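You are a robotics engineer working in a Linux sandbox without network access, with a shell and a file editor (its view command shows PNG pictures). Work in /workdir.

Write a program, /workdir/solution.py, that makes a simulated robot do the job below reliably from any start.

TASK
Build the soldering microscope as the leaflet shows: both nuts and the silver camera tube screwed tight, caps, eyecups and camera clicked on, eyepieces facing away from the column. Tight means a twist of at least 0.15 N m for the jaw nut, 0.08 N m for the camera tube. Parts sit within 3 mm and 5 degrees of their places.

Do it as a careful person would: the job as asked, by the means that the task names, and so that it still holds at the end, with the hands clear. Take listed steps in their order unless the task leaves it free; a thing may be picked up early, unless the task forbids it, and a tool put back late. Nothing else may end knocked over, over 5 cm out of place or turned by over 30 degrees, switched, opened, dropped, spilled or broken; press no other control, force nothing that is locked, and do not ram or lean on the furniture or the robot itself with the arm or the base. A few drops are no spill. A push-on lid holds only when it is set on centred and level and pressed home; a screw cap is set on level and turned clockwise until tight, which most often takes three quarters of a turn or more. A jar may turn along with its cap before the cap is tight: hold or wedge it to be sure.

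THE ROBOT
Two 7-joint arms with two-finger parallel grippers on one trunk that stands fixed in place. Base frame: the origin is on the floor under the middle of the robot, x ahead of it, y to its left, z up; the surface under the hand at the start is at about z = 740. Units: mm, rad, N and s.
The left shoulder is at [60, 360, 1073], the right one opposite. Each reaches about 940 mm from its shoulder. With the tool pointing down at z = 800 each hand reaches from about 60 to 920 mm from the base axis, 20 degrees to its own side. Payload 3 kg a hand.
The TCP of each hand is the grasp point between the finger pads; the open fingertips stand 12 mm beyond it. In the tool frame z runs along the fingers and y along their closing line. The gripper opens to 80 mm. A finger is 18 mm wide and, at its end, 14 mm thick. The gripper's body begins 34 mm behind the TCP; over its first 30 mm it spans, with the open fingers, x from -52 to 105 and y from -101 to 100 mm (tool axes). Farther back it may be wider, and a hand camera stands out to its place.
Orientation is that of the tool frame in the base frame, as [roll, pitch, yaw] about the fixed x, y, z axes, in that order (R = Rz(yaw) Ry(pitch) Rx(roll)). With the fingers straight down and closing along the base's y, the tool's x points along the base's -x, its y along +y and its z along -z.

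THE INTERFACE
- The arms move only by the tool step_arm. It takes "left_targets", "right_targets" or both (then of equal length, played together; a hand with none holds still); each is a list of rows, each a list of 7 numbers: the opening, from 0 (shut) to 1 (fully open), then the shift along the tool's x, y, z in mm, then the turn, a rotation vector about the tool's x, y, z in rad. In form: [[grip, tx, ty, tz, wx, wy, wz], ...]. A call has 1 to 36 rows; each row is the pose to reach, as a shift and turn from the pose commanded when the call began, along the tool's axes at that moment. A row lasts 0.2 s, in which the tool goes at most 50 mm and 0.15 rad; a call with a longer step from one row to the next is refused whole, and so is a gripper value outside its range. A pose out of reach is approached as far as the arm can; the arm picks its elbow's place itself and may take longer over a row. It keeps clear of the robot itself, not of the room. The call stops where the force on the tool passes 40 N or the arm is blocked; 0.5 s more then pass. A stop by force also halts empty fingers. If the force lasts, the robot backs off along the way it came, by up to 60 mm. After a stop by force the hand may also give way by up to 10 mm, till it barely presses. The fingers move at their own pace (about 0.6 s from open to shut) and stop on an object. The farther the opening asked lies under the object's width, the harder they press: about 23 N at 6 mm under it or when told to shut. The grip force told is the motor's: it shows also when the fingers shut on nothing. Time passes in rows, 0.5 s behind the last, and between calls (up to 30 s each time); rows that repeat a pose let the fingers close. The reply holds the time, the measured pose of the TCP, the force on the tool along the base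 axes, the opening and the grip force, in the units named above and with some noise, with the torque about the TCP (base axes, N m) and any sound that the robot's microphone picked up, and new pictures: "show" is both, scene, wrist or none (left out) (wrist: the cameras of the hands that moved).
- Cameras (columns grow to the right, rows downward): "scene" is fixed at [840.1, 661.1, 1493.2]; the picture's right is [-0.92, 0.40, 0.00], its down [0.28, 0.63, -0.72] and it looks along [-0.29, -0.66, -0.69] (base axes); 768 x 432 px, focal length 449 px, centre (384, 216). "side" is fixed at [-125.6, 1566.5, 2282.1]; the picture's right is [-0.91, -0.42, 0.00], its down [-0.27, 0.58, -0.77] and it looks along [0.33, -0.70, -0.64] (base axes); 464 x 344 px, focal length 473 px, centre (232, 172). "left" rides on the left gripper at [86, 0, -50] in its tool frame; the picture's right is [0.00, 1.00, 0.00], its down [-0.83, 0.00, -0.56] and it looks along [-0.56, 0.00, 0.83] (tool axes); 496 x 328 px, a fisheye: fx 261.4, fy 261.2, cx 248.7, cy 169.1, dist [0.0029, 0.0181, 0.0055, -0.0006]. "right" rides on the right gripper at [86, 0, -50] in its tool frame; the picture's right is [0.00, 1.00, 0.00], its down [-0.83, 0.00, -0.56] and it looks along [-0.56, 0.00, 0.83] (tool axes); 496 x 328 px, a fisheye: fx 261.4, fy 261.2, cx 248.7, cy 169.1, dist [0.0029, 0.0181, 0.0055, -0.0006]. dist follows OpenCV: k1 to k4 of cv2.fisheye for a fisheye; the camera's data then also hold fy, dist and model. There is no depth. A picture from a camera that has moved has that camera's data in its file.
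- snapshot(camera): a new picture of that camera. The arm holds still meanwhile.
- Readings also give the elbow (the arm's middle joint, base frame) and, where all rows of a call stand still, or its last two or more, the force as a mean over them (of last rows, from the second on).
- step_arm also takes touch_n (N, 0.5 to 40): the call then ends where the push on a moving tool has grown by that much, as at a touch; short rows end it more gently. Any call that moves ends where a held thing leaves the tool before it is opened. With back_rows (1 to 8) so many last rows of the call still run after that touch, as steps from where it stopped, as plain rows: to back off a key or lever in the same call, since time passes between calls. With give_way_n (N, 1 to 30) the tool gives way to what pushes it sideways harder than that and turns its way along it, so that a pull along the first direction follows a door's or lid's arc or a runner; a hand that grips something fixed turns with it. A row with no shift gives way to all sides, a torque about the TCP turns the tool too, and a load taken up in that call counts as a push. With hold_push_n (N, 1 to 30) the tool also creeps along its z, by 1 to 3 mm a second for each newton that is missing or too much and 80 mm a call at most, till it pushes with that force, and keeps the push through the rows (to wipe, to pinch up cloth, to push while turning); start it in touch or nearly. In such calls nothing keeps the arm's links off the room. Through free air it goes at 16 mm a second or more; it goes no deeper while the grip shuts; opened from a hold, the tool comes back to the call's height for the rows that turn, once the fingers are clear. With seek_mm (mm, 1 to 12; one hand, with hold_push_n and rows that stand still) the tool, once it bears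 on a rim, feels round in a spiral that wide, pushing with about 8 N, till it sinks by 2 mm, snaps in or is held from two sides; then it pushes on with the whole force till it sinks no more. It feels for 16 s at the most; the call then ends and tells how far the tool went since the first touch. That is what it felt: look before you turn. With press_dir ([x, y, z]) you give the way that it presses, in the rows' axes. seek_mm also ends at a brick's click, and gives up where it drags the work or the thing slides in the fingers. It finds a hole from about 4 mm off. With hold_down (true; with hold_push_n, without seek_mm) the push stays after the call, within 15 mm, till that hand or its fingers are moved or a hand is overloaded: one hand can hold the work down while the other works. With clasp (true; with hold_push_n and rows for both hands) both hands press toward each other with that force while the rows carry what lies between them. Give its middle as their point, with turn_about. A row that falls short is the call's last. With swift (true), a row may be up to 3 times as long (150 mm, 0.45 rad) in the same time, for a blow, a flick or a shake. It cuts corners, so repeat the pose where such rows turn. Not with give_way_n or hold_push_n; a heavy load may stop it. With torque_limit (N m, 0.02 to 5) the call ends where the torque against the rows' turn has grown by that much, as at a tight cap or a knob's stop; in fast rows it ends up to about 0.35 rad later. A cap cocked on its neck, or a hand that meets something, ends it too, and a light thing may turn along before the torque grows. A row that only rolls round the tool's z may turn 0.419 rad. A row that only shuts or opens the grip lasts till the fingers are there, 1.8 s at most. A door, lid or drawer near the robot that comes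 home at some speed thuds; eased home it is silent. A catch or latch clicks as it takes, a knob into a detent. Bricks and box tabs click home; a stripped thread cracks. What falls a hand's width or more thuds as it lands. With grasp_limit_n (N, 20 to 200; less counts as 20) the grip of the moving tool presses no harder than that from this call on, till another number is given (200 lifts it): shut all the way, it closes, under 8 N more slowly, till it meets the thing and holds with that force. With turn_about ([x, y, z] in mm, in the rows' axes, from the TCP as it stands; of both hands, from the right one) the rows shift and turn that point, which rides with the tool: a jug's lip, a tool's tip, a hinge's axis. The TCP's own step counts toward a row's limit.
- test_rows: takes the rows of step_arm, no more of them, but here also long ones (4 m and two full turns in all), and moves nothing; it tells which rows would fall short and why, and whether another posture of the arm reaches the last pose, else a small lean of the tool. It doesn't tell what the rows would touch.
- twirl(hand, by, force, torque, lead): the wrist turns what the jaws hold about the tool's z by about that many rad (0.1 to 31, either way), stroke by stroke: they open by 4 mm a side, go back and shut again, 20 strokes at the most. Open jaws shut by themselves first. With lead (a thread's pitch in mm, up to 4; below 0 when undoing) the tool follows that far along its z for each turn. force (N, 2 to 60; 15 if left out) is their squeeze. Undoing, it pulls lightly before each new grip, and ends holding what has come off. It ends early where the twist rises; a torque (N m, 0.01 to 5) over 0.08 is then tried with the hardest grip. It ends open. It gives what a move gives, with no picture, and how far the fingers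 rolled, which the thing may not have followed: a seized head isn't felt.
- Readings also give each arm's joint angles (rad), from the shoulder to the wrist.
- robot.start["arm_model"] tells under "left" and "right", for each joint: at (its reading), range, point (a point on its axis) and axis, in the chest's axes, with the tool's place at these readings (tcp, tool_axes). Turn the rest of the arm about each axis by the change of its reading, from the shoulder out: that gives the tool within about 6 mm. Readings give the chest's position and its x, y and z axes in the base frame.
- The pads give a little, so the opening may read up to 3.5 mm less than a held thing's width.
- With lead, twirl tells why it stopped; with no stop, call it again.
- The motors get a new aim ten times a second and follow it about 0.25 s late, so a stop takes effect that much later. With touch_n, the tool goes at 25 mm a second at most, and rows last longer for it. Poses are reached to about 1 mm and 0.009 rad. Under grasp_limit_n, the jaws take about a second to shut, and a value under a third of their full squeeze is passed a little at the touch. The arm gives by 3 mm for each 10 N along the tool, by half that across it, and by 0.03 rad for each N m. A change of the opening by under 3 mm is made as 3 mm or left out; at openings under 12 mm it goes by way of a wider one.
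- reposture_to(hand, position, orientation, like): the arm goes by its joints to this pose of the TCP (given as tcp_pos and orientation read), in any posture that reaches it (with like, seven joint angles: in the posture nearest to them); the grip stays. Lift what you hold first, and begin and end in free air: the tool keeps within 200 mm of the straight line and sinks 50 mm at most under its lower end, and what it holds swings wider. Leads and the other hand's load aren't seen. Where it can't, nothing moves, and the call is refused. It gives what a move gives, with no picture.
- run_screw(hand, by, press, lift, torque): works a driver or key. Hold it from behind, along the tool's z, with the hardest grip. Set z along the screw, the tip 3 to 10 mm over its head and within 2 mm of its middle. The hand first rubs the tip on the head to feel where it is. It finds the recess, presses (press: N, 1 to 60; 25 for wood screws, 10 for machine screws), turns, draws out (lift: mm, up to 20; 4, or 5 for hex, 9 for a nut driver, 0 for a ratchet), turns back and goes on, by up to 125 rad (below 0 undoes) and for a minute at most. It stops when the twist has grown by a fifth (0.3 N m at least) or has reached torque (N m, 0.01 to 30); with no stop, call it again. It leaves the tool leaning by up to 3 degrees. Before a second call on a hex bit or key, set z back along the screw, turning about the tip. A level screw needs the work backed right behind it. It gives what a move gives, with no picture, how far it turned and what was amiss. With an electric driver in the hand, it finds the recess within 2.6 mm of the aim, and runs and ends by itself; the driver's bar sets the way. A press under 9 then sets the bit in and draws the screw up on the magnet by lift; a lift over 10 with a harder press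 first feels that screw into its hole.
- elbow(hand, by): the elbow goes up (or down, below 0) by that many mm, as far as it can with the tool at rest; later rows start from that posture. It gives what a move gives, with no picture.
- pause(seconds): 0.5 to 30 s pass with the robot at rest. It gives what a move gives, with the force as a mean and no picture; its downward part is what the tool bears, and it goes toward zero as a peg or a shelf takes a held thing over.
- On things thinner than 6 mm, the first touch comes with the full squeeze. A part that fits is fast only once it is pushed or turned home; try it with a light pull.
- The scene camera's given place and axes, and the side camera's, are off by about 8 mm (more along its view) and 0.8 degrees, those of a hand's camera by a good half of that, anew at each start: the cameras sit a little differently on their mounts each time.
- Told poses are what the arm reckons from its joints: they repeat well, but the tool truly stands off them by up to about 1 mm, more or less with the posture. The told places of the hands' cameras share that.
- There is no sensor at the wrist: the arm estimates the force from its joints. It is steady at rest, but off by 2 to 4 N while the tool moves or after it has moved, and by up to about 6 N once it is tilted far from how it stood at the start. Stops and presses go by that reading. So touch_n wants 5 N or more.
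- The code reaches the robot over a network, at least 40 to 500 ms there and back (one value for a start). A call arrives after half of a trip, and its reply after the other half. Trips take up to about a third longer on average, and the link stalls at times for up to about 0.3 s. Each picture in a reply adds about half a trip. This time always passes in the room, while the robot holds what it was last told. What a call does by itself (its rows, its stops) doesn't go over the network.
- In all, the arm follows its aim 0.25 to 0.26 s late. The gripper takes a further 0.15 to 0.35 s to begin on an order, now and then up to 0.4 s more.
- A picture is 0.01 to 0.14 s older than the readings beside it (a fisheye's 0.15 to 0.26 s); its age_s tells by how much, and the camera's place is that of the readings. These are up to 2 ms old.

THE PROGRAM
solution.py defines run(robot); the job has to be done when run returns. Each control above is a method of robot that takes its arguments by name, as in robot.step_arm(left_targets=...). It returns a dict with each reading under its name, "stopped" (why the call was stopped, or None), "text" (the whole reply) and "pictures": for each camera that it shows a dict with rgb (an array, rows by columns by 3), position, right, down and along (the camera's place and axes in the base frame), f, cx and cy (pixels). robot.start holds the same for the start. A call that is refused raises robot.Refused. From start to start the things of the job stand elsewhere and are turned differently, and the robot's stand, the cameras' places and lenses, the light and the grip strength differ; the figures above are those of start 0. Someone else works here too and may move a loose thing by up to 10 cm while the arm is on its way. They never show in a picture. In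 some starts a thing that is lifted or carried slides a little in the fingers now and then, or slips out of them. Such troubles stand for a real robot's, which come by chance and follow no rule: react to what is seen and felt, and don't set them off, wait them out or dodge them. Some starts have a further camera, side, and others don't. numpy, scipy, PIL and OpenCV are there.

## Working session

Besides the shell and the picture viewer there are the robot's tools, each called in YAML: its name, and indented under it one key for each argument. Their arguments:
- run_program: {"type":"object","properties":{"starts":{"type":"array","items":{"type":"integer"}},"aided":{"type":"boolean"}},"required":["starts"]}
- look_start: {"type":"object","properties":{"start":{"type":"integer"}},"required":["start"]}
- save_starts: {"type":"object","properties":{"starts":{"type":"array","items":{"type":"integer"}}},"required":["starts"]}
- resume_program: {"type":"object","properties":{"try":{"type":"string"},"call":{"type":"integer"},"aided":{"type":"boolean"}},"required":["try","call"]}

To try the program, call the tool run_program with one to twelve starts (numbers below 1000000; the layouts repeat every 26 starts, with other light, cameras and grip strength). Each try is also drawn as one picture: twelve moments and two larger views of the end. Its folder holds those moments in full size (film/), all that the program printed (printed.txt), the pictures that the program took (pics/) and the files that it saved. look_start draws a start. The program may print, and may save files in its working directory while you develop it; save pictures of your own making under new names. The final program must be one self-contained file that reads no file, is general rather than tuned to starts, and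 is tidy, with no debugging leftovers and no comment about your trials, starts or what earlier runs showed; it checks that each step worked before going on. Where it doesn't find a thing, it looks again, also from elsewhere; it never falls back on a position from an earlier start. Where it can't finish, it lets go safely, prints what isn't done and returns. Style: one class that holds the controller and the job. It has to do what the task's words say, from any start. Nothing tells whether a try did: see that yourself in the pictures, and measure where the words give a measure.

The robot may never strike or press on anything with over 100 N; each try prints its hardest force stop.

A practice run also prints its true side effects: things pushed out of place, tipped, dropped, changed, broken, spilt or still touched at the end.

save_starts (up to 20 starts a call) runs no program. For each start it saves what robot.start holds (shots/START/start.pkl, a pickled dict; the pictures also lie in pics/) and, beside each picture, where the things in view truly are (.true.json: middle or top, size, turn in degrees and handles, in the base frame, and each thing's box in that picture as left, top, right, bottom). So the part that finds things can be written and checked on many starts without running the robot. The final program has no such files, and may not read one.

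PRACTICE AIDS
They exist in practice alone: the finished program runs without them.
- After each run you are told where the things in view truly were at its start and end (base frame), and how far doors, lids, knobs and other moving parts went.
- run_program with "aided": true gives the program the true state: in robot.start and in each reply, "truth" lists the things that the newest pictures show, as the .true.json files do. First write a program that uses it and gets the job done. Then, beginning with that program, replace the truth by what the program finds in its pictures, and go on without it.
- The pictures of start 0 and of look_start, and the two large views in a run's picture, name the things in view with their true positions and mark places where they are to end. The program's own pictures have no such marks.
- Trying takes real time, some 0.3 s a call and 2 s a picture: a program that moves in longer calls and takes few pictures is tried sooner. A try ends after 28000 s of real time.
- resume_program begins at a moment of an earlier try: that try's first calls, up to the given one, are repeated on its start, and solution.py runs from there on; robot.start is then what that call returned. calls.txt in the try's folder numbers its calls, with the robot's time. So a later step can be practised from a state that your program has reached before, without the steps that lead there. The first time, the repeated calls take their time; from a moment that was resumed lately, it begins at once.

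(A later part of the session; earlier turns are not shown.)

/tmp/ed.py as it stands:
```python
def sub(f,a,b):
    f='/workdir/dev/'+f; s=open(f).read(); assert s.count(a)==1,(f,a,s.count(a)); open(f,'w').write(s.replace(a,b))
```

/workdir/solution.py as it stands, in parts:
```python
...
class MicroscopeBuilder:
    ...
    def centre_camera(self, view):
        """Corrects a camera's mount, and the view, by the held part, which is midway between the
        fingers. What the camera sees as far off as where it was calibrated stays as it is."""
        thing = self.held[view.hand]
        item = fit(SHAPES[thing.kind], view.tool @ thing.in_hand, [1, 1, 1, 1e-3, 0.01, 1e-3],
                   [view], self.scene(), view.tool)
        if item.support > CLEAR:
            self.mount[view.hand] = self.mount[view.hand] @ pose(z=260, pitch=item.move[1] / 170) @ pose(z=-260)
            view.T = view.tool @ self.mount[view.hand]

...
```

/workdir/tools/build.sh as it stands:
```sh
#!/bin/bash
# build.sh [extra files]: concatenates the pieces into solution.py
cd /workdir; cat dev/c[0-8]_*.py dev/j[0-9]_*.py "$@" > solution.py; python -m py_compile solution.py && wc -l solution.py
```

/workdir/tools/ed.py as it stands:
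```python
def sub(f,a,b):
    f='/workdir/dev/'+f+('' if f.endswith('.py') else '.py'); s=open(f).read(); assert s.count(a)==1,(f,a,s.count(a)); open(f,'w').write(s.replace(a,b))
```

```bash
cd /workdir; ls dev; cat dev/r8.py; wc -l solution.py; cat dev/j6_job.py
```

```text
aid.py
ba2.pkl
c0_head.py
c1_kin.py
c2_solid.py
c3_view.py
c4_hand.py
c5_parts.py
c6_fit.py
c7_search.py
c8_plan.py
dims.py
e1.py
e2.py
e3.py
e4.py
e5.py
j1_core.py
j2_see.py
j3_plan.py
j4_hands.py
j5_screw.py
j6_job.py
lib0.py
log.py
old
r1.py
r2.py
r3.py
r4.py
r5.py
r6.py
r7.py
r8.py
which.txt

_credit=credit; LAST=[None]
def credit(item,views,scene,least=0.0):
    c=_credit(item,views,scene,least); LAST[0]=(item,c,len(views)); return c
OUT=[]
def probe(b,st,thing,tag):
    keep=list(b.things); hints=b.hints[st.kind]; lost=set(b.lost); seat=b.built[st.support].T@st.seat; built=dict(b.built); poses=[t.T for t in keep]
    b.things=[t for t in keep if t is not thing]; b.dropped=seat[:3,3]; LAST[0]=None; b.built.pop(st.name,None)
    if tag=='-': 
        b.things.append(thing); b.missing=lambda kind,m=MB.missing: 1 if kind==st.kind else m(b,kind)
    n=len(b.things); err=''
    try: b.recover(); b.search_seat(st)
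    except RuntimeError as e: err=str(e)[:25]
    vars(b).pop('missing',None)
    if LAST[0]:
        it,c,k=LAST[0]; d=to_twist(inverse(seat)@it.T)
        OUT.append(f'{st.kind}{tag}{it.support*c:.2f} v{k} z{d[2]:.0f}{" FOUND" if b.things[n:] else ""}{" BUILT" if st.name in b.built else ""} {err}')
    else: OUT.append(f'{st.kind}{tag} no views {err}')
    _t('PROBE '+OUT[-1])
    b.things=keep; b.hints[st.kind]=hints; b.lost=lost; b.built=built
    for t,T in zip(keep,poses): t.T=T
def run(robot):
    b=MB(robot)
    def go():
        b.persist(b.survey); b.persist(b.account_for_parts)
        for st in STEPS:
            if st.name.startswith('second'):
                if st.kind in ('nut','cup'): continue
                b.persist(b.do,st); continue
            b.persist(b.account_for_parts)
            probe(b,st,b.loose(st.kind)[0],'-')
            def place():
                b.search_seat(st)
                if st.name in b.built: return
                if st.kind in ("holder","column","arm","head"): b.make_room()
                plan=b.prepare(st); b.pick(plan); b.put(plan,st)
            b.persist(place); probe(b,st,b.built[st.name],'+')
            if st.kind!='nut': b.persist(b.do,st)
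        b.persist(b.rest)
    try: go()
    except Exception: print(traceback.format_exc()[-400:])
    print('; '.join(OUT))
2743 solution.py

    # ------------------------------------------------------------ the job

    def let_go(self, hand):
        """Sets what a hand holds down on whatever is under it."""
        self.glide(hand, shifted(self.aim[hand], UP * (TABLE_Z - self.aim[hand][2, 3])), step=5, touch_n=8)
        self.lose(hand)
        self.glide(hand, opening=FULLY_OPEN)
        self.glide(hand, shifted(self.aim[hand], HOVER * UP), step=10)

    def recover(self):
        """Brings the hands into free air, and puts back what they hold. A part that has bumped and
        hangs in an unknown way is set down where it is."""
        bumped = "force" in (self.now.get("stopped") or "")
        for hand in HANDS:
            thing, stance = self.held[hand], self.stance[hand]
            if thing and not self.holds(hand):
                self.lose(hand)
            elif thing and bumped and not stance and self.gauge(hand, [self.look(hand)]) is None:
                self.let_go(hand)
            if stance:
                if not self.held[hand] and self.opening[hand] < opening_for(stance.grip):
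                    self.glide(hand, opening=opening_for(stance.grip))
                self.back_off(hand)
        for thing in filter(None, list(self.held.values())):
            thing.origin.grip.cost += MISHAP
            self.set_down(thing.origin)

    def persist(self, action, *arguments):
        """Tries an action again and again, each time from a safe state."""
        for tries_left in range(5, -1, -1):
            try:
                self.recover()
                return action(*arguments)
            except (RuntimeError, ValueError):
                if not tries_left:
                    raise

    def goals(self, step, hover=LOW_HOVER):
        """The poses in which a step's part may be seated, and the way back from there."""
        goal = self.built[step.support].T @ step.seat
        return [goal @ turn for turn in symmetries(step.kind)], goal[:3, 2] * (step.lead + hover)

    def plan_step(self, step, things):
        return self.plan(things, *self.goals(step, SEAT_HOVER)) or self.plan(things, *self.goals(step))

    def search_seat(self, step):
        """Looks whether a part that was dropped over its seat has fallen onto it. It is put on anew
        if it has to click or does not sit right."""
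        support, shape, scene = self.built[step.support], SHAPES[step.kind], self.scene()
        seat, place, self.dropped = support.T @ step.seat @ pose(z=step.thread), self.dropped, None
        if place is None or np.linalg.norm(place[:2] - seat[:2, 3]) > 100 or not self.missing(step.kind):
            return
        views = self.look_about(apply(seat, shape["T"][:, :3, 3].mean(0)))
        doubt = [2, 2, 3, 0.05, 0.05, 0.08 if KIT[step.kind].turns else 1e-4]
        starts = [seat @ pose(z=height) for height in np.arange(0, step.lead - step.thread + 1, 6)]
        item = views and max((fit(shape, T, doubt, views, scene, T) for T in starts), key=evidence)
        if item and item.support * credit(item, views, scene) > PLAIN:
            thing = self.add(step.kind, item.T)
            thing.lift = self.goals(step, SEAT_HOVER)[1]
            if not step.click and np.linalg.norm(item.T[:3, 3] - seat[:3, 3]) < 6:
                self.settle(thing, step, views)

    def prepare(self, step):
        """A plan for a step. Till there is one, the head is turned or parts are set aside."""
        for _ in range(6):
            self.account_for_parts()
            things = self.loose(step.kind)
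            things = ([thing for thing in things if thing.lift is not None]
                      or [thing for thing in things if thing.down] or things)
            plan = things[0].down not in (None, FOOT) and self.plan_aside(things[0])
            if plan:
                self.carry(plan)
                continue
            plan = self.plan_step(step, things)
            if plan:
                return plan
            askew = self.easy_head_turn(self.plan_step, step, things) if step.kind in ("eyepiece", "cup") else None
            if askew is None:
                self.set_aside(things[0], *self.goals(step))
            else:
                self.turn_head(askew)
        raise RuntimeError(f"no hand can bring the {step.name} to its place")

    def do(self, step):
        self.search_seat(step)
        if step.name not in self.built:
            if step.kind in ("holder", "column", "arm", "head"):
                self.make_room()
            plan = self.prepare(step)
            self.pick(plan)
            self.put(plan, step)
        thing = self.built[step.name]
        if step.thread and not thing.fast:
            self.screw(step)
        if step is STEPS[-1]:
            self.locate_head(next(hand for hand in HANDS if self.stance[hand]))
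        if step.kind == "tube" or step is STEPS[-1]:
            self.turn_head()

    def rest(self):
        for hand in HANDS:
            self.park(hand)

    def build(self):
        done = 0
        try:
            self.persist(self.survey)
            for step in STEPS:
                self.persist(self.do, step)
                done += 1
        except (RuntimeError, ValueError, LookupError) as trouble:
            print(f"Stopped, as {trouble}. Not done: {', '.join(step.name for step in STEPS[done:])}.")
        try:
            self.persist(self.rest)
        except (RuntimeError, ValueError) as trouble:
            print(f"The arms are not parked, as {trouble}.")
            for hand in filter(self.held.get, HANDS):
                with suppress(RuntimeError):
                    self.let_go(hand)


def run(robot):
    MicroscopeBuilder(robot).build()
```

run_program:
  starts: [209,214,216]

```text
start 209: the program ran to its end; ended at 1697 s after 833 calls; force stops 0; side effects: none; picture: runs/059_start209/film.png
truly, at the start (base frame, mm): microscope base middle [629.0, 16.0, 775.0], turned -95.0 degrees; board holder middle [501.0, 372.0, 758.0], turned 93.0 degrees; phone circuit board middle [432.0, 167.0, 754.0], turned -71.0 degrees; holder jaw middle [357.0, 193.0, 745.0], turned -81.0 degrees; holder jaw middle [431.0, 348.0, 745.0], turned -166.0 degrees; square column middle [670.0, 190.0, 845.0], turned -120.0 degrees; height sleeve middle [409.0, 70.0, 775.0], turned 124.0 degrees; focus arm middle [690.0, 344.0, 769.0], turned 164.0 degrees; ring light middle [709.0, -304.0, 758.0], turned -169.0 degrees; objective lens middle [580.0, -311.0, 754.0], turned -43.0 degrees; microscope head middle [617.0, -159.0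, 806.0], turned -101.0 degrees; eyepiece middle [750.0, -370.0, 763.0], turned -3.0 degrees; eyepiece middle [397.0, -346.0, 763.0], turned 25.0 degrees; jaw nut middle [489.0, -131.0, 747.0], turned 101.0 degrees; jaw nut middle [555.0, 202.0, 747.0], turned 98.0 degrees; column cap middle [418.0, -177.0, 748.0], turned 43.0 degrees
truly, at the end (base frame, mm): microscope base middle [629.0, 16.0, 775.0], turned -95.0 degrees; board holder middle [604.0, 18.0, 778.0], turned 85.0 degrees; phone circuit board middle [604.0, 18.0, 780.0], turned -96.0 degrees; holder jaw middle [608.0, 61.0, 785.0], turned 85.0 degrees; holder jaw middle [600.0, -26.0, 785.0], turned -96.0 degrees; square column middle [712.0, 8.0, 860.0], turned 175.0 degrees; height sleeve middle [713.0, 8.0, 845.0], turned -61.0 degrees; focus arm middle [650.0, 14.0, 908.0], turned -95.0 degrees; ring light middle [604.0, 19.0, 886.0], turned -130.0 degrees; objective lens middle [604.0, 19.0, 901.0], turned -47.0 degrees; microscope head middle [592.0, 20.0, 956.0], turned -95.0 degrees; eyepiece middle [554.0, 54.0, 1012.0], turned 108.0 degrees; eyepiece middle [549.0, -7.0, 1012.0], turned 167.0 degrees; jaw nut middle [489.0, -131.0, 747.0], turned 101.0 degrees; jaw nut middle [599.0, -29.0, 802.0], turned 64.0 degrees; column cap middle [711.0, 8.0, 956.0], turned 84.0 degrees
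holder-0.00 v4 z-1 ; holder+0.60 v4 z-0 FOUND BUILT ; board-0.01 v4 z-3 ; board+0.62 v4 z1 FOUND BUILT ; jaw-0.04 v4 z-2 ; jaw+0.71 v4 z-0 FOUND BUILT ; nut-0.00 v4 z9 ; nut+0.73 v4 z5 FOUND BUILT ; column-0.13 v3 z26 ; column+0.42 v3 z0 ; sleeve-0.00 v3 z84 ; sleeve+0.71 v3 z2 FOUND BUILT ; arm-0.00 v3 z-3 ; arm+0.45 v3 z2 FOUND BUILT ; cap-0.01 v3 z-5 ; cap+0.74 v3 z-0 FOUND ; ring-0.19 v4 z-4 ; ring+0.44 v4 z1 FOUND BUILT ; lens-0.00 v4 z-1 ; lens+0.67 v4 z1 FOUND BUILT ; head-0.00 v4 z2 ; head+0.46 v4 z-0 FOUND BUILT ; tube-0.00 v3 z10 ; tube+0.43 v3 z2 ; camera-0.00 v3 z1 ; camera+0.75 v3 z-0 FOUND ; eyepiece-0.03 v4 z-3 ; eyepiece+0.78 v4 z-0 FOUND BUILT ; cup-0.01 v4 z-12 ; cup+0.77 v4 z-0 FOUND

start 214: the program ran to its end; ended at 1881 s after 865 calls; force stops 0; side effects: none; picture: runs/059_start214/film.png
truly, at the start (base frame, mm): microscope base middle [648.0, -57.0, 775.0], turned -88.0 degrees; board holder middle [602.0, 237.0, 758.0], turned -93.0 degrees; phone circuit board middle [528.0, 88.0, 754.0], turned -98.0 degrees; holder jaw middle [730.0, 288.0, 745.0], turned -104.0 degrees; holder jaw middle [516.0, 208.0, 745.0], turned 133.0 degrees; square column middle [838.0, 120.0, 845.0], turned -60.0 degrees; height sleeve middle [734.0, 193.0, 775.0], turned 142.0 degrees; focus arm middle [873.0, 263.0, 769.0], turned 121.0 degrees; ring light middle [826.0, -403.0, 758.0], turned -93.0 degrees; objective lens middle [733.0, -373.0, 754.0], turned -21.0 degrees; microscope head middle [744.0, -225.0, 806.0], turned -90.0 degrees; eyepiece middle [846.0, 25.0, 763.0], turned -9.0 degrees; eyepiece middle [521.0, -454.0, 763.0], turned 55.0 degrees; jaw nut middle [461.0, 132.0, 747.0], turned -58.0 degrees; jaw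 nut middle [851.0, -60.0, 747.0], turned -106.0 degrees; column cap middle [487.0, 288.0, 748.0], turned -72.0 degrees
truly, at the end (base frame, mm): microscope base middle [648.0, -57.0, 775.0], turned -88.0 degrees; board holder middle [624.0, -58.0, 778.0], turned 92.0 degrees; phone circuit board middle [624.0, -58.0, 780.0], turned -88.0 degrees; holder jaw middle [623.0, -15.0, 785.0], turned 92.0 degrees; holder jaw middle [625.0, -102.0, 785.0], turned -89.0 degrees; square column middle [732.0, -54.0, 860.0], turned 2.0 degrees; height sleeve middle [733.0, -54.0, 845.0], turned 113.0 degrees; focus arm middle [669.0, -56.0, 908.0], turned -88.0 degrees; ring light middle [623.0, -58.0, 886.0], turned -91.0 degrees; objective lens middle [624.0, -58.0, 901.0], turned -33.0 degrees; microscope head middle [612.0, -58.0, 956.0], turned -87.0 degrees; eyepiece middle [573.0, -91.0, 1012.0], turned -26.0 degrees; eyepiece middle [570.0, -29.0, 1012.0], turned 115.0 degrees; jaw nut middle [625.0, -105.0, 802.0], turned -161.0 degrees; jaw nut middle [851.0, -60.0, 747.0], turned -106.0 degrees; column cap middle [731.0, -54.0, 956.0], turned -88.0 degrees
holder-0.00 v4 z0 ; holder+0.63 v4 z0 FOUND BUILT ; board-0.01 v4 z-2 ; board+0.61 v4 z1 FOUND BUILT ; jaw-0.03 v4 z-3 ; jaw+0.70 v4 z0 FOUND BUILT ; nut-0.00 v4 z6 ; nut+0.70 v4 z6 FOUND BUILT ; column-0.18 v3 z48 ; column+0.50 v3 z-0 FOUND BUILT ; sleeve-0.00 v3 z23 ; sleeve+0.77 v3 z2 FOUND BUILT ; arm-0.00 v3 z66 ; arm+0.52 v3 z2 FOUND BUILT ; cap-0.02 v3 z-7 ; cap+0.77 v3 z1 FOUND ; ring-0.18 v4 z-0 ; ring+0.49 v4 z0 FOUND BUILT ; lens-0.00 v4 z-0 ; lens+0.67 v4 z1 FOUND BUILT ; head-0.00 v4 z3 ; head+0.48 v4 z-0 FOUND BUILT ; tube-0.00 v3 z4 ; tube+0.50 v3 z3 FOUND BUILT ; camera-0.00 v3 z11 ; camera+0.77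 v3 z0 FOUND ; eyepiece-0.04 v4 z1 ; eyepiece+0.75 v4 z0 FOUND BUILT ; cup-0.02 v4 z-11 ; cup+0.77 v4 z-1 FOUND

start 216: the program ran to its end; ended at 2240 s after 1013 calls; force stops 0; side effects: none; picture: runs/059_start216/film.png
truly, at the start (base frame, mm): microscope base middle [607.0, 55.0, 775.0], turned -96.0 degrees; board holder middle [554.0, 506.0, 758.0], turned -172.0 degrees; phone circuit board middle [437.0, 228.0, 754.0], turned -86.0 degrees; holder jaw middle [601.0, 261.0, 745.0], turned 167.0 degrees; holder jaw middle [453.0, 349.0, 745.0], turned 136.0 degrees; square column middle [687.0, 209.0, 845.0], turned -82.0 degrees; height sleeve middle [790.0, 190.0, 775.0], turned 131.0 degrees; focus arm middle [750.0, 327.0, 769.0], turned 79.0 degrees; ring light middle [562.0, -178.0, 758.0], turned -157.0 degrees; objective lens middle [597.0, -328.0, 754.0], turned -154.0 degrees; microscope head middle [666.0, -108.0, 806.0], turned -89.0 degrees; eyepiece middle [747.0, -220.0, 763.0], turned 174.0 degrees; eyepiece middle [807.0, 129.0, 763.0], turned 175.0 degrees; jaw nut middle [566.0, 365.0, 747.0], turned 50.0 degrees; jaw nut middle [497.0, -75.0, 747.0], turned -130.0 degrees; column cap middle [410.0, 117.0, 748.0], turned 161.0 degrees
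truly, at the end (base frame, mm): microscope base middle [607.0, 55.0, 775.0], turned -96.0 degrees; board holder middle [582.0, 57.0, 778.0], turned 84.0 degrees; phone circuit board middle [582.0, 57.0, 780.0], turned -96.0 degrees; holder jaw middle [586.0, 99.0, 785.0], turned 84.0 degrees; holder jaw middle [578.0, 14.0, 785.0], turned -96.0 degrees; square column middle [691.0, 47.0, 860.0], turned -96.0 degrees; height sleeve middle [691.0, 47.0, 845.0], turned 125.0 degrees; focus arm middle [628.0, 54.0, 908.0], turned -96.0 degrees; ring light middle [582.0, 59.0, 886.0], turned -117.0 degrees; objective lens middle [583.0, 59.0, 901.0], turned -116.0 degrees; microscope head middle [571.0, 58.0, 956.0], turned -82.0 degrees; eyepiece middle [535.0, 22.0, 1012.0], turned -104.0 degrees; eyepiece middle [527.0, 84.0, 1012.0], turned -148.0 degrees; jaw nut middle [577.0, 10.0, 802.0], turned 13.0 degrees; jaw nut middle [497.0, -75.0, 747.0], turned -130.0 degrees; column cap middle [690.0, 48.0, 956.0], turned -96.0 degrees
holder-0.00 v4 z-2 ; holder+0.57 v4 z-1 FOUND BUILT ; board-0.00 v4 z1 ; board+0.60 v4 z1 FOUND BUILT ; jaw-0.05 v4 z-3 ; jaw+0.66 v4 z0 FOUND BUILT ; nut-0.00 v4 z2 ; nut+0.62 v4 z5 FOUND BUILT ; column-0.11 v3 z48 ; column+0.38 v3 z0 ; sleeve-0.00 v3 z21 ; sleeve+0.70 v3 z1 FOUND BUILT ; arm-0.00 v4 z7 ; arm+0.45 v4 z1 FOUND BUILT ; cap-0.05 v3 z-6 ; cap+0.67 v3 z-1 FOUND ; ring-0.18 v4 z-2 ; ring+0.43 v4 z2 ; lens-0.00 v4 z-1 ; lens+0.61 v4 z0 FOUND BUILT ; head-0.00 v4 z18 ; head+0.46 v4 z-1 FOUND BUILT ; tube-0.00 v4 z1 ; tube+0.46 v4 z2 FOUND BUILT ; camera-0.00 v4 z1 ; camera+0.73 v4 z0 FOUND ; eyepiece-0.04 v4 z-5 ; eyepiece+0.71 v4 z1 FOUND BUILT ; cup-0.00 v4 z-4 ; cup+0.68 v4 z-1 FOUND
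```

```bash
cd /workdir; grep -n -B3 -A1 "HINT, FAINT" dev/c7_search.py
```

```text
4-
5-# The share of a shape's edges that has to show: to be worth a closer look, to count as seen where
6-# it is expected, and to count as found.
7:HINT, FAINT, CLEAR, PLAIN = 0.17, 0.25, 0.38, 0.43
8-
```

```bash
cd /workdir; export OMP_NUM_THREADS=1 OPENBLAS_NUM_THREADS=1
python - <<'E'
exec(open('tools/ed.py').read())
sub('c7_search','''# The share of a shape's edges that has to show: to be worth a closer look, to count as seen where
# it is expected, and to count as found.
HINT, FAINT, CLEAR, PLAIN = 0.17, 0.25, 0.38, 0.43''','''# The share of a shape's edges that has to show: to be worth a closer look, to count as seen where
# it is expected, and to count as found.
HINT, FAINT, CLEAR = 0.17, 0.25, 0.38''')
sub('j6_job','> PLAIN:','> CLEAR:')
E
tools/build.sh; grep -n PLAIN solution.py; wc -l solution.py; awk 'length>120' solution.py | wc -l; python -m pyflakes solution.py 2>&1 | head; python -c "import solution"; grep -n "print(\|open(\|truth" solution.py; mkdir -p bak/src_060; cp dev/[cj][0-9]_*.py bak/src_060/; cp solution.py bak/solution_060.py
```

```text
2584 solution.py
2584 solution.py
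0
python3.13: No module named pyflakes
2573:            print(f"Stopped, as {trouble}. Not done: {', '.join(step.name for step in STEPS[done:])}.")
2577:            print(f"The arms are not parked, as {trouble}.")
```

run_program:
  starts: [219,220,221,222,223,224,225,226,227,228]

```text
start 219: the program ran to its end; ended at 2184 s after 899 calls; force stops 0; side effects: none; picture: runs/060_start219/film.png
truly, at the start (base frame, mm): microscope base middle [713.0, 60.0, 775.0], turned -90.0 degrees; board holder middle [627.0, 457.0, 758.0], turned -93.0 degrees; phone circuit board middle [591.0, 234.0, 754.0], turned -58.0 degrees; holder jaw middle [617.0, 335.0, 745.0], turned -170.0 degrees; holder jaw middle [558.0, 373.0, 745.0], turned 171.0 degrees; square column middle [911.0, 105.0, 845.0], turned -100.0 degrees; height sleeve middle [704.0, 197.0, 775.0], turned 37.0 degrees; focus arm middle [877.0, 400.0, 769.0], turned 173.0 degrees; ring light middle [857.0, -149.0, 758.0], turned -114.0 degrees; objective lens middle [676.0, -355.0, 754.0], turned -112.0 degrees; microscope head middle [701.0, -150.0, 806.0], turned -97.0 degrees; eyepiece middle [834.0, -233.0, 763.0], turned 104.0 degrees; eyepiece middle [516.0, -287.0, 763.0], turned 52.0 degrees; jaw nut middle [533.0, 153.0, 747.0], turned 106.0 degrees; jaw nut middle [644.0, -62.0, 747.0], turned 62.0 degrees; column cap middle [812.0, 192.0, 748.0], turned -172.0 degrees
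truly, at the end (base frame, mm): microscope base middle [713.0, 60.0, 775.0], turned -90.0 degrees; board holder middle [688.0, 61.0, 778.0], turned -90.0 degrees; phone circuit board middle [688.0, 60.0, 780.0], turned -90.0 degrees; holder jaw middle [688.0, 17.0, 785.0], turned -90.0 degrees; holder jaw middle [687.0, 103.0, 785.0], turned 90.0 degrees; square column middle [797.0, 61.0, 860.0], turned -180.0 degrees; height sleeve middle [798.0, 61.0, 845.0], turned 52.0 degrees; focus arm middle [734.0, 61.0, 908.0], turned -90.0 degrees; ring light middle [688.0, 61.0, 886.0], turned -116.0 degrees; objective lens middle [688.0, 61.0, 901.0], turned -98.0 degrees; microscope head middle [676.0, 62.0, 956.0], turned -90.0 degrees; eyepiece middle [635.0, 93.0, 1012.0], turned 65.0 degrees; eyepiece middle [635.0, 31.0, 1012.0], turned 92.0 degrees; jaw nut middle [688.0, 14.0, 797.0], turned -176.0 degrees; jaw nut middle [688.0, 108.0, 797.0], turned 65.0 degrees; column cap middle [796.0, 62.0, 956.0], turned -90.0 degrees

start 220: the program ran to its end; ended at 1895 s after 866 calls; force stops 0; side effects: none; picture: runs/060_start220/film.png
truly, at the start (base frame, mm): microscope base middle [693.0, 17.0, 775.0], turned -87.0 degrees; board holder middle [638.0, 260.0, 758.0], turned 116.0 degrees; phone circuit board middle [509.0, 173.0, 754.0], turned -95.0 degrees; holder jaw middle [516.0, 269.0, 745.0], turned 13.0 degrees; holder jaw middle [468.0, 449.0, 745.0], turned -104.0 degrees; square column middle [819.0, 186.0, 845.0], turned -81.0 degrees; height sleeve middle [544.0, 458.0, 775.0], turned 84.0 degrees; focus arm middle [761.0, 407.0, 769.0], turned -176.0 degrees; ring light middle [700.0, -377.0, 758.0], turned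 -90.0 degrees; objective lens middle [560.0, -285.0, 754.0], turned 79.0 degrees; microscope head middle [793.0, -143.0, 806.0], turned -86.0 degrees; eyepiece middle [475.0, -199.0, 763.0], turned 61.0 degrees; eyepiece middle [535.0, -365.0, 763.0], turned 96.0 degrees; jaw nut middle [454.0, 350.0, 747.0], turned -11.0 degrees; jaw nut middle [486.0, -52.0, 747.0], turned 135.0 degrees; column cap middle [524.0, 78.0, 748.0], turned -95.0 degrees
truly, at the end (base frame, mm): microscope base middle [693.0, 17.0, 775.0], turned -87.0 degrees; board holder middle [668.0, 16.0, 778.0], turned 92.0 degrees; phone circuit board middle [668.0, 17.0, 780.0], turned -87.0 degrees; holder jaw middle [670.0, -26.0, 785.0], turned -87.0 degrees; holder jaw middle [666.0, 59.0, 785.0], turned 92.0 degrees; square column middle [777.0, 22.0, 860.0], turned -87.0 degrees; height sleeve middle [778.0, 22.0, 845.0], turned 117.0 degrees; focus arm middle [714.0, 19.0, 908.0], turned -87.0 degrees; ring light middle [668.0, 17.0, 886.0], turned -57.0 degrees; objective lens middle [668.0, 17.0, 901.0], turned 165.0 degrees; microscope head middle [656.0, 16.0, 956.0], turned -87.0 degrees; eyepiece middle [614.0, 45.0, 1012.0], turned 107.0 degrees; eyepiece middle [617.0, -17.0, 1012.0], turned -151.0 degrees; jaw nut middle [666.0, 63.0, 797.0], turned -5.0 degrees; jaw nut middle [670.0, -31.0, 797.0], turned 97.0 degrees; column cap middle [776.0, 22.0, 956.0], turned -87.0 degrees

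start 221: the program ran to its end; ended at 1958 s after 885 calls; force stops 0; side effects: none; picture: runs/060_start221/film.png
truly, at the start (base frame, mm): microscope base middle [641.0, -34.0, 775.0], turned -84.0 degrees; board holder middle [684.0, 326.0, 758.0], turned 145.0 degrees; phone circuit board middle [511.0, 115.0, 754.0], turned -78.0 degrees; holder jaw middle [611.0, 140.0, 745.0], turned -145.0 degrees; holder jaw middle [518.0, 327.0, 745.0], turned -106.0 degrees; square column middle [851.0, 61.0, 845.0], turned -111.0 degrees; height sleeve middle [579.0, -176.0, 775.0], turned 51.0 degrees; focus arm middle [847.0, 271.0, 769.0], turned 177.0 degrees; ring light middle [713.0, -437.0, 758.0], turned -72.0 degrees; objective lens middle [519.0, -315.0, 754.0], turned -62.0 degrees; microscope head middle [749.0, -267.0, 806.0], turned -68.0 degrees; eyepiece middle [875.0, -60.0, 763.0], turned -69.0 degrees; eyepiece middle [588.0, -326.0, 763.0], turned -171.0 degrees; jaw nut middle [513.0, -202.0, 747.0], turned -119.0 degrees; jaw nut middle [680.0, -173.0, 747.0], turned -110.0 degrees; column cap middle [496.0, 205.0, 748.0], turned -141.0 degrees
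truly, at the end (base frame, mm): microscope base middle [641.0, -34.0, 775.0], turned -84.0 degrees; board holder middle [616.0, -36.0, 778.0], turned 95.0 degrees; phone circuit board middle [616.0, -35.0, 780.0], turned -85.0 degrees; holder jaw middle [612.0, 7.0, 785.0], turned 95.0 degrees; holder jaw middle [620.0, -78.0, 785.0], turned -85.0 degrees; square column middle [725.0, -25.0, 860.0], turned -174.0 degrees; height sleeve middle [725.0, -25.0, 845.0], turned 41.0 degrees; focus arm middle [662.0, -32.0, 908.0], turned -84.0 degrees; ring light middle [616.0, -36.0, 886.0], turned -20.0 degrees; objective lens middle [616.0, -36.0, 901.0], turned -56.0 degrees; microscope head middle [605.0, -37.0, 956.0], turned -83.0 degrees; eyepiece middle [560.0, -11.0, 1012.0], turned -63.0 degrees; eyepiece middle [568.0, -73.0, 1012.0], turned -115.0 degrees; jaw nut middle [620.0, -83.0, 797.0], turned -85.0 degrees; jaw nut middle [612.0, 11.0, 797.0], turned -86.0 degrees; column cap middle [724.0, -25.0, 956.0], turned -174.0 degrees

start 222: the program ran to its end; ended at 2303 s after 1017 calls; force stops 0; side effects: none; picture: runs/060_start222/film.png
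truly, at the start (base frame, mm): microscope base middle [750.0, 49.0, 775.0], turned -92.0 degrees; board holder middle [595.0, 357.0, 758.0], turned -89.0 degrees; phone circuit board middle [561.0, 174.0, 754.0], turned -76.0 degrees; holder jaw middle [520.0, 334.0, 745.0], turned -31.0 degrees; holder jaw middle [601.0, 535.0, 745.0], turned -113.0 degrees; square column middle [854.0, 196.0, 845.0], turned -103.0 degrees; height sleeve middle [749.0, 206.0, 775.0], turned -125.0 degrees; focus arm middle [816.0, 359.0, 769.0], turned -119.0 degrees; ring light middle [832.0, -322.0, 758.0], turned 51.0 degrees; objective lens middle [642.0, -146.0, 754.0], turned 170.0 degrees; microscope head middle [812.0, -143.0, 806.0], turned -127.0 degrees; eyepiece middle [544.0, -259.0, 763.0], turned -111.0 degrees; eyepiece middle [570.0, -14.0, 763.0], turned 109.0 degrees; jaw nut middle [558.0, 78.0, 747.0], turned 54.0 degrees; jaw nut middle [522.0, -32.0, 747.0], turned 95.0 degrees; column cap middle [655.0, 258.0, 748.0], turned -111.0 degrees
truly, at the end (base frame, mm): microscope base middle [751.0, 49.0, 775.0], turned -92.0 degrees; board holder middle [726.0, 49.0, 778.0], turned -92.0 degrees; phone circuit board middle [726.0, 49.0, 780.0], turned -92.0 degrees; holder jaw middle [727.0, 92.0, 785.0], turned 88.0 degrees; holder jaw middle [724.0, 6.0, 785.0], turned -92.0 degrees; square column middle [835.0, 46.0, 860.0], turned -92.0 degrees; height sleeve middle [835.0, 46.0, 845.0], turned -95.0 degrees; focus arm middle [772.0, 47.0, 908.0], turned -92.0 degrees; ring light middle [725.0, 48.0, 886.0], turned 92.0 degrees; objective lens middle [725.0, 47.0, 901.0], turned -175.0 degrees; microscope head middle [713.0, 47.0, 956.0], turned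 -93.0 degrees; eyepiece middle [671.0, 18.0, 1012.0], turned -79.0 degrees; eyepiece middle [674.0, 79.0, 1012.0], turned 55.0 degrees; jaw nut middle [724.0, 2.0, 797.0], turned -8.0 degrees; jaw nut middle [727.0, 96.0, 797.0], turned 96.0 degrees; column cap middle [834.0, 45.0, 956.0], turned 88.0 degrees

start 223: the program ran to its end; ended at 1960 s after 849 calls; force stops 0; side effects: none; picture: runs/060_start223/film.png
truly, at the start (base frame, mm): microscope base middle [626.0, 69.0, 775.0], turned -93.0 degrees; board holder middle [665.0, 357.0, 758.0], turned -87.0 degrees; phone circuit board middle [447.0, 239.0, 754.0], turned -88.0 degrees; holder jaw middle [470.0, 337.0, 745.0], turned 70.0 degrees; holder jaw middle [413.0, 398.0, 745.0], turned -113.0 degrees; square column middle [725.0, 220.0, 845.0], turned -85.0 degrees; height sleeve middle [756.0, 300.0, 775.0], turned -114.0 degrees; focus arm middle [841.0, 105.0, 769.0], turned -174.0 degrees; ring light middle [790.0, -304.0, 758.0], turned 142.0 degrees; objective lens middle [537.0, -266.0, 754.0], turned 119.0 degrees; microscope head middle [716.0, -162.0, 806.0], turned -91.0 degrees; eyepiece middle [556.0, 260.0, 763.0], turned -104.0 degrees; eyepiece middle [492.0, -163.0, 763.0], turned 166.0 degrees; jaw nut middle [471.0, 41.0, 747.0], turned 2.0 degrees; jaw nut middle [560.0, -131.0, 747.0], turned 41.0 degrees; column cap middle [561.0, 388.0, 748.0], turned -139.0 degrees
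truly, at the end (base frame, mm): microscope base middle [626.0, 69.0, 775.0], turned -93.0 degrees; board holder middle [601.0, 70.0, 778.0], turned 87.0 degrees; phone circuit board middle [600.0, 70.0, 780.0], turned -93.0 degrees; holder jaw middle [598.0, 27.0, 785.0], turned -93.0 degrees; holder jaw middle [603.0, 112.0, 785.0], turned 88.0 degrees; square column middle [710.0, 66.0, 860.0], turned -93.0 degrees; height sleeve middle [711.0, 65.0, 845.0], turned -162.0 degrees; focus arm middle [647.0, 69.0, 908.0], turned -93.0 degrees; ring light middle [600.0, 71.0, 887.0], turned -175.0 degrees; objective lens middle [600.0, 71.0, 902.0], turned 146.0 degrees; microscope head middle [661.0, -261.0, 779.0], turned 98.0 degrees; eyepiece middle [556.0, 260.0, 763.0], turned -104.0 degrees; eyepiece middle [492.0, -163.0, 763.0], turned 166.0 degrees; jaw nut middle [603.0, 117.0, 797.0], turned 25.0 degrees; jaw nut middle [598.0, 23.0, 797.0], turned 49.0 degrees; column cap middle [709.0, 66.0, 956.0], turned 177.0 degrees
Stopped, as the head is not in the fingers. Not done: head, tube, camera, first eyepiece, second eyepiece, first cup, second cup.

start 224: the program ran to its end; ended at 1940 s after 890 calls; force stops 0; side effects: none; picture: runs/060_start224/film.png
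truly, at the start (base frame, mm): microscope base middle [594.0, -46.0, 775.0], turned -84.0 degrees; board holder middle [589.0, 255.0, 758.0], turned -103.0 degrees; phone circuit board middle [495.0, 140.0, 754.0], turned -95.0 degrees; holder jaw middle [564.0, 387.0, 745.0], turned -123.0 degrees; holder jaw middle [414.0, 187.0, 745.0], turned 86.0 degrees; square column middle [739.0, 132.0, 845.0], turned -101.0 degrees; height sleeve middle [849.0, 38.0, 775.0], turned 119.0 degrees; focus arm middle [730.0, 304.0, 769.0], turned 40.0 degrees; ring light middle [777.0, -377.0, 758.0], turned 117.0 degrees; objective lens middle [484.0, -459.0, 754.0], turned 89.0 degrees; microscope head middle [725.0, -213.0, 806.0], turned -86.0 degrees; eyepiece middle [639.0, -259.0, 763.0], turned -98.0 degrees; eyepiece middle [764.0, -109.0, 763.0], turned -132.0 degrees; jaw nut middle [561.0, 112.0, 747.0], turned -58.0 degrees; jaw nut middle [460.0, -182.0, 747.0], turned 89.0 degrees; column cap middle [427.0, -84.0, 748.0], turned 83.0 degrees
truly, at the end (base frame, mm): microscope base middle [594.0, -45.0, 775.0], turned -84.0 degrees; board holder middle [569.0, -47.0, 778.0], turned -85.0 degrees; phone circuit board middle [568.0, -47.0, 780.0], turned -85.0 degrees; holder jaw middle [564.0, -4.0, 785.0], turned 95.0 degrees; holder jaw middle [572.0, -90.0, 785.0], turned -85.0 degrees; square column middle [677.0, -37.0, 860.0], turned -84.0 degrees; height sleeve middle [677.0, -37.0, 845.0], turned -160.0 degrees; focus arm middle [614.0, -43.0, 908.0], turned -84.0 degrees; ring light middle [569.0, -47.0, 886.0], turned 154.0 degrees; objective lens middle [568.0, -47.0, 901.0], turned 143.0 degrees; microscope head middle [556.0, -48.0, 956.0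], turned -84.0 degrees; eyepiece middle [518.0, -83.0, 1012.0], turned -1.0 degrees; eyepiece middle [512.0, -22.0, 1012.0], turned -6.0 degrees; jaw nut middle [573.0, -94.0, 797.0], turned -153.0 degrees; jaw nut middle [564.0, -1.0, 797.0], turned 110.0 degrees; column cap middle [676.0, -37.0, 956.0], turned 96.0 degrees

start 225: the program ran to its end; ended at 2117 s after 904 calls; force stops 0; side effects: none; picture: runs/060_start225/film.png
truly, at the start (base frame, mm): microscope base middle [499.0, 35.0, 775.0], turned -90.0 degrees; board holder middle [357.0, 349.0, 758.0], turned 21.0 degrees; phone circuit board middle [292.0, 168.0, 754.0], turned -91.0 degrees; holder jaw middle [325.0, 80.0, 745.0], turned -123.0 degrees; holder jaw middle [775.0, 244.0, 745.0], turned -150.0 degrees; square column middle [564.0, 234.0, 845.0], turned -79.0 degrees; height sleeve middle [751.0, 178.0, 775.0], turned 117.0 degrees; focus arm middle [525.0, 397.0, 769.0], turned -177.0 degrees; ring light middle [483.0, -359.0, 758.0], turned -126.0 degrees; objective lens middle [245.0, -205.0, 754.0], turned -43.0 degrees; microscope head middle [565.0, -147.0, 806.0], turned -76.0 degrees; eyepiece middle [520.0, -267.0, 763.0], turned 123.0 degrees; eyepiece middle [278.0, -78.0, 763.0], turned 44.0 degrees; jaw nut middle [263.0, 16.0, 747.0], turned 177.0 degrees; jaw nut middle [427.0, 214.0, 747.0], turned -19.0 degrees; column cap middle [373.0, -99.0, 748.0], turned -125.0 degrees
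truly, at the end (base frame, mm): microscope base middle [499.0, 35.0, 775.0], turned -90.0 degrees; board holder middle [474.0, 35.0, 778.0], turned -90.0 degrees; phone circuit board middle [474.0, 35.0, 780.0], turned -90.0 degrees; holder jaw middle [474.0, -8.0, 785.0], turned -89.0 degrees; holder jaw middle [474.0, 78.0, 785.0], turned 89.0 degrees; square column middle [583.0, 36.0, 860.0], turned -180.0 degrees; height sleeve middle [584.0, 36.0, 845.0], turned 73.0 degrees; focus arm middle [520.0, 36.0, 908.0], turned -90.0 degrees; ring light middle [474.0, 35.0, 886.0], turned -96.0 degrees; objective lens middle [474.0, 35.0, 901.0], turned -14.0 degrees; microscope head middle [462.0, 35.0, 956.0], turned -90.0 degrees; eyepiece middle [422.0, 4.0, 1012.0], turned -142.0 degrees; eyepiece middle [421.0, 66.0, 1012.0], turned -1.0 degrees; jaw nut middle [474.0, -12.0, 797.0], turned 43.0 degrees; jaw nut middle [474.0, 82.0, 797.0], turned -76.0 degrees; column cap middle [582.0, 36.0, 956.0], turned 91.0 degrees

start 226: the program ran to its end; ended at 757 s after 305 calls; force stops 0; side effects: none; picture: runs/060_start226/film.png
truly, at the start (base frame, mm): microscope base middle [700.0, 65.0, 775.0], turned -99.0 degrees; board holder middle [661.0, 284.0, 758.0], turned -88.0 degrees; phone circuit board middle [561.0, 247.0, 754.0], turned -114.0 degrees; holder jaw middle [848.0, 265.0, 745.0], turned 170.0 degrees; holder jaw middle [610.0, 415.0, 745.0], turned -93.0 degrees; square column middle [739.0, 251.0, 845.0], turned -90.0 degrees; height sleeve middle [907.0, 185.0, 775.0], turned 65.0 degrees; focus arm middle [785.0, 464.0, 769.0], turned 135.0 degrees; ring light middle [725.0, -136.0, 758.0], turned -81.0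 degrees; objective lens middle [528.0, -403.0, 754.0], turned -171.0 degrees; microscope head middle [842.0, -157.0, 806.0], turned -84.0 degrees; eyepiece middle [747.0, -215.0, 763.0], turned -152.0 degrees; eyepiece middle [596.0, -163.0, 763.0], turned -161.0 degrees; jaw nut middle [619.0, -88.0, 747.0], turned -67.0 degrees; jaw nut middle [524.0, 44.0, 747.0], turned -17.0 degrees; column cap middle [528.0, 433.0, 748.0], turned -137.0 degrees
truly, at the end (base frame, mm): microscope base middle [700.0, 65.0, 775.0], turned -99.0 degrees; board holder middle [661.0, 284.0, 758.0], turned -88.0 degrees; phone circuit board middle [561.0, 247.0, 754.0], turned -114.0 degrees; holder jaw middle [848.0, 265.0, 745.0], turned 170.0 degrees; holder jaw middle [610.0, 415.0, 745.0], turned -93.0 degrees; square column middle [739.0, 251.0, 845.0], turned -90.0 degrees; height sleeve middle [907.0, 185.0, 775.0], turned 65.0 degrees; focus arm middle [785.0, 464.0, 769.0], turned 135.0 degrees; ring light middle [725.0, -136.0, 758.0], turned -81.0 degrees; objective lens middle [528.0, -403.0, 754.0], turned -171.0 degrees; microscope head middle [842.0, -157.0, 806.0], turned -84.0 degrees; eyepiece middle [747.0, -215.0, 763.0], turned -152.0 degrees; eyepiece middle [596.0, -163.0, 763.0], turned -161.0 degrees; jaw nut middle [619.0, -88.0, 747.0], turned -67.0 degrees; jaw nut middle [524.0, 44.0, 747.0], turned -17.0 degrees; column cap middle [528.0, 433.0, 748.0], turned -137.0 degrees
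Stopped, as the tube is not found. Not done: holder, board, first jaw, second jaw, first nut, second nut, column, sleeve, arm, cap, ring, lens, head, tube, camera, first eyepiece, second eyepiece, first cup, second cup.

start 227: the program ran to its end; ended at 2364 s after 930 calls; force stops 1, the hardest at 40 N; side effects: none; picture: runs/060_start227/film.png
truly, at the start (base frame, mm): microscope base middle [535.0, 26.0, 775.0], turned -90.0 degrees; board holder middle [461.0, 275.0, 758.0], turned -78.0 degrees; phone circuit board middle [352.0, 141.0, 754.0], turned -84.0 degrees; holder jaw middle [324.0, 239.0, 745.0], turned -17.0 degrees; holder jaw middle [437.0, 454.0, 745.0], turned -137.0 degrees; square column middle [565.0, 203.0, 845.0], turned -59.0 degrees; height sleeve middle [737.0, 229.0, 775.0], turned -165.0 degrees; focus arm middle [567.0, 427.0, 769.0], turned 175.0 degrees; ring light middle [469.0, -404.0, 758.0], turned -10.0 degrees; objective lens middle [383.0, -342.0, 754.0], turned -156.0 degrees; microscope head middle [626.0, -156.0, 806.0], turned -96.0 degrees; eyepiece middle [354.0, -253.0, 763.0], turned -154.0 degrees; eyepiece middle [494.0, -301.0, 763.0], turned -149.0 degrees; jaw nut middle [323.0, 25.0, 747.0], turned -166.0 degrees; jaw nut middle [371.0, -49.0, 747.0], turned -168.0 degrees; column cap middle [729.0, 101.0, 748.0], turned -37.0 degrees
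truly, at the end (base frame, mm): microscope base middle [535.0, 26.0, 775.0], turned -90.0 degrees; board holder middle [510.0, 26.0, 778.0], turned -90.0 degrees; phone circuit board middle [510.0, 27.0, 780.0], turned -90.0 degrees; holder jaw middle [510.0, -16.0, 785.0], turned -90.0 degrees; holder jaw middle [510.0, 70.0, 785.0], turned 89.0 degrees; square column middle [619.0, 26.0, 860.0], turned -90.0 degrees; height sleeve middle [620.0, 26.0, 845.0], turned -104.0 degrees; focus arm middle [556.0, 26.0, 908.0], turned -90.0 degrees; ring light middle [510.0, 26.0, 886.0], turned 18.0 degrees; objective lens middle [510.0, 26.0, 901.0], turned -98.0 degrees; microscope head middle [497.0, 26.0, 956.0], turned -88.0 degrees; eyepiece middle [455.0, 56.0, 1012.0], turned -158.0 degrees; eyepiece middle [457.0, -6.0, 1012.0], turned -72.0 degrees; jaw nut middle [510.0, 73.0, 797.0], turned -139.0 degrees; jaw nut middle [510.0, -21.0, 797.0], turned 135.0 degrees; column cap middle [618.0, 26.0, 956.0], turned -90.0 degrees

start 228: the program ran to its end; ended at 2097 s after 864 calls; force stops 0; side effects: none; picture: runs/060_start228/film.png
truly, at the start (base frame, mm): microscope base middle [547.0, 4.0, 775.0], turned -96.0 degrees; board holder middle [461.0, 255.0, 758.0], turned -85.0 degrees; phone circuit board middle [354.0, 214.0, 754.0], turned -88.0 degrees; holder jaw middle [389.0, 389.0, 745.0], turned -161.0 degrees; holder jaw middle [341.0, 326.0, 745.0], turned -73.0 degrees; square column middle [607.0, 163.0, 845.0], turned -89.0 degrees; height sleeve middle [756.0, 83.0, 775.0], turned -27.0 degrees; focus arm middle [666.0, 339.0, 769.0], turned -145.0 degrees; ring light middle [664.0, -297.0, 758.0], turned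 -90.0 degrees; objective lens middle [417.0, -286.0, 754.0], turned 63.0 degrees; microscope head middle [589.0, -189.0, 806.0], turned -90.0 degrees; eyepiece middle [475.0, -409.0, 763.0], turned -170.0 degrees; eyepiece middle [363.0, -49.0, 763.0], turned -129.0 degrees; jaw nut middle [343.0, 100.0, 747.0], turned 93.0 degrees; jaw nut middle [429.0, -180.0, 747.0], turned -138.0 degrees; column cap middle [534.0, 143.0, 748.0], turned 61.0 degrees
truly, at the end (base frame, mm): microscope base middle [548.0, 4.0, 775.0], turned -96.0 degrees; board holder middle [523.0, 7.0, 778.0], turned -97.0 degrees; phone circuit board middle [523.0, 7.0, 780.0], turned -96.0 degrees; holder jaw middle [528.0, 51.0, 785.0], turned 83.0 degrees; holder jaw middle [518.0, -35.0, 785.0], turned -96.0 degrees; square column middle [631.0, -5.0, 860.0], turned -96.0 degrees; height sleeve middle [632.0, -5.0, 845.0], turned -18.0 degrees; focus arm middle [568.0, 1.0, 908.0], turned -96.0 degrees; ring light middle [522.0, 6.0, 886.0], turned 158.0 degrees; objective lens middle [522.0, 6.0, 901.0], turned 85.0 degrees; microscope head middle [511.0, 7.0, 956.0], turned -98.0 degrees; eyepiece middle [475.0, 44.0, 1012.0], turned -90.0 degrees; eyepiece middle [466.0, -18.0, 1012.0], turned 114.0 degrees; jaw nut middle [517.0, -39.0, 797.0], turned -46.0 degrees; jaw nut middle [528.0, 54.0, 797.0], turned -96.0 degrees; column cap middle [630.0, -6.0, 956.0], turned -6.0 degrees
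```

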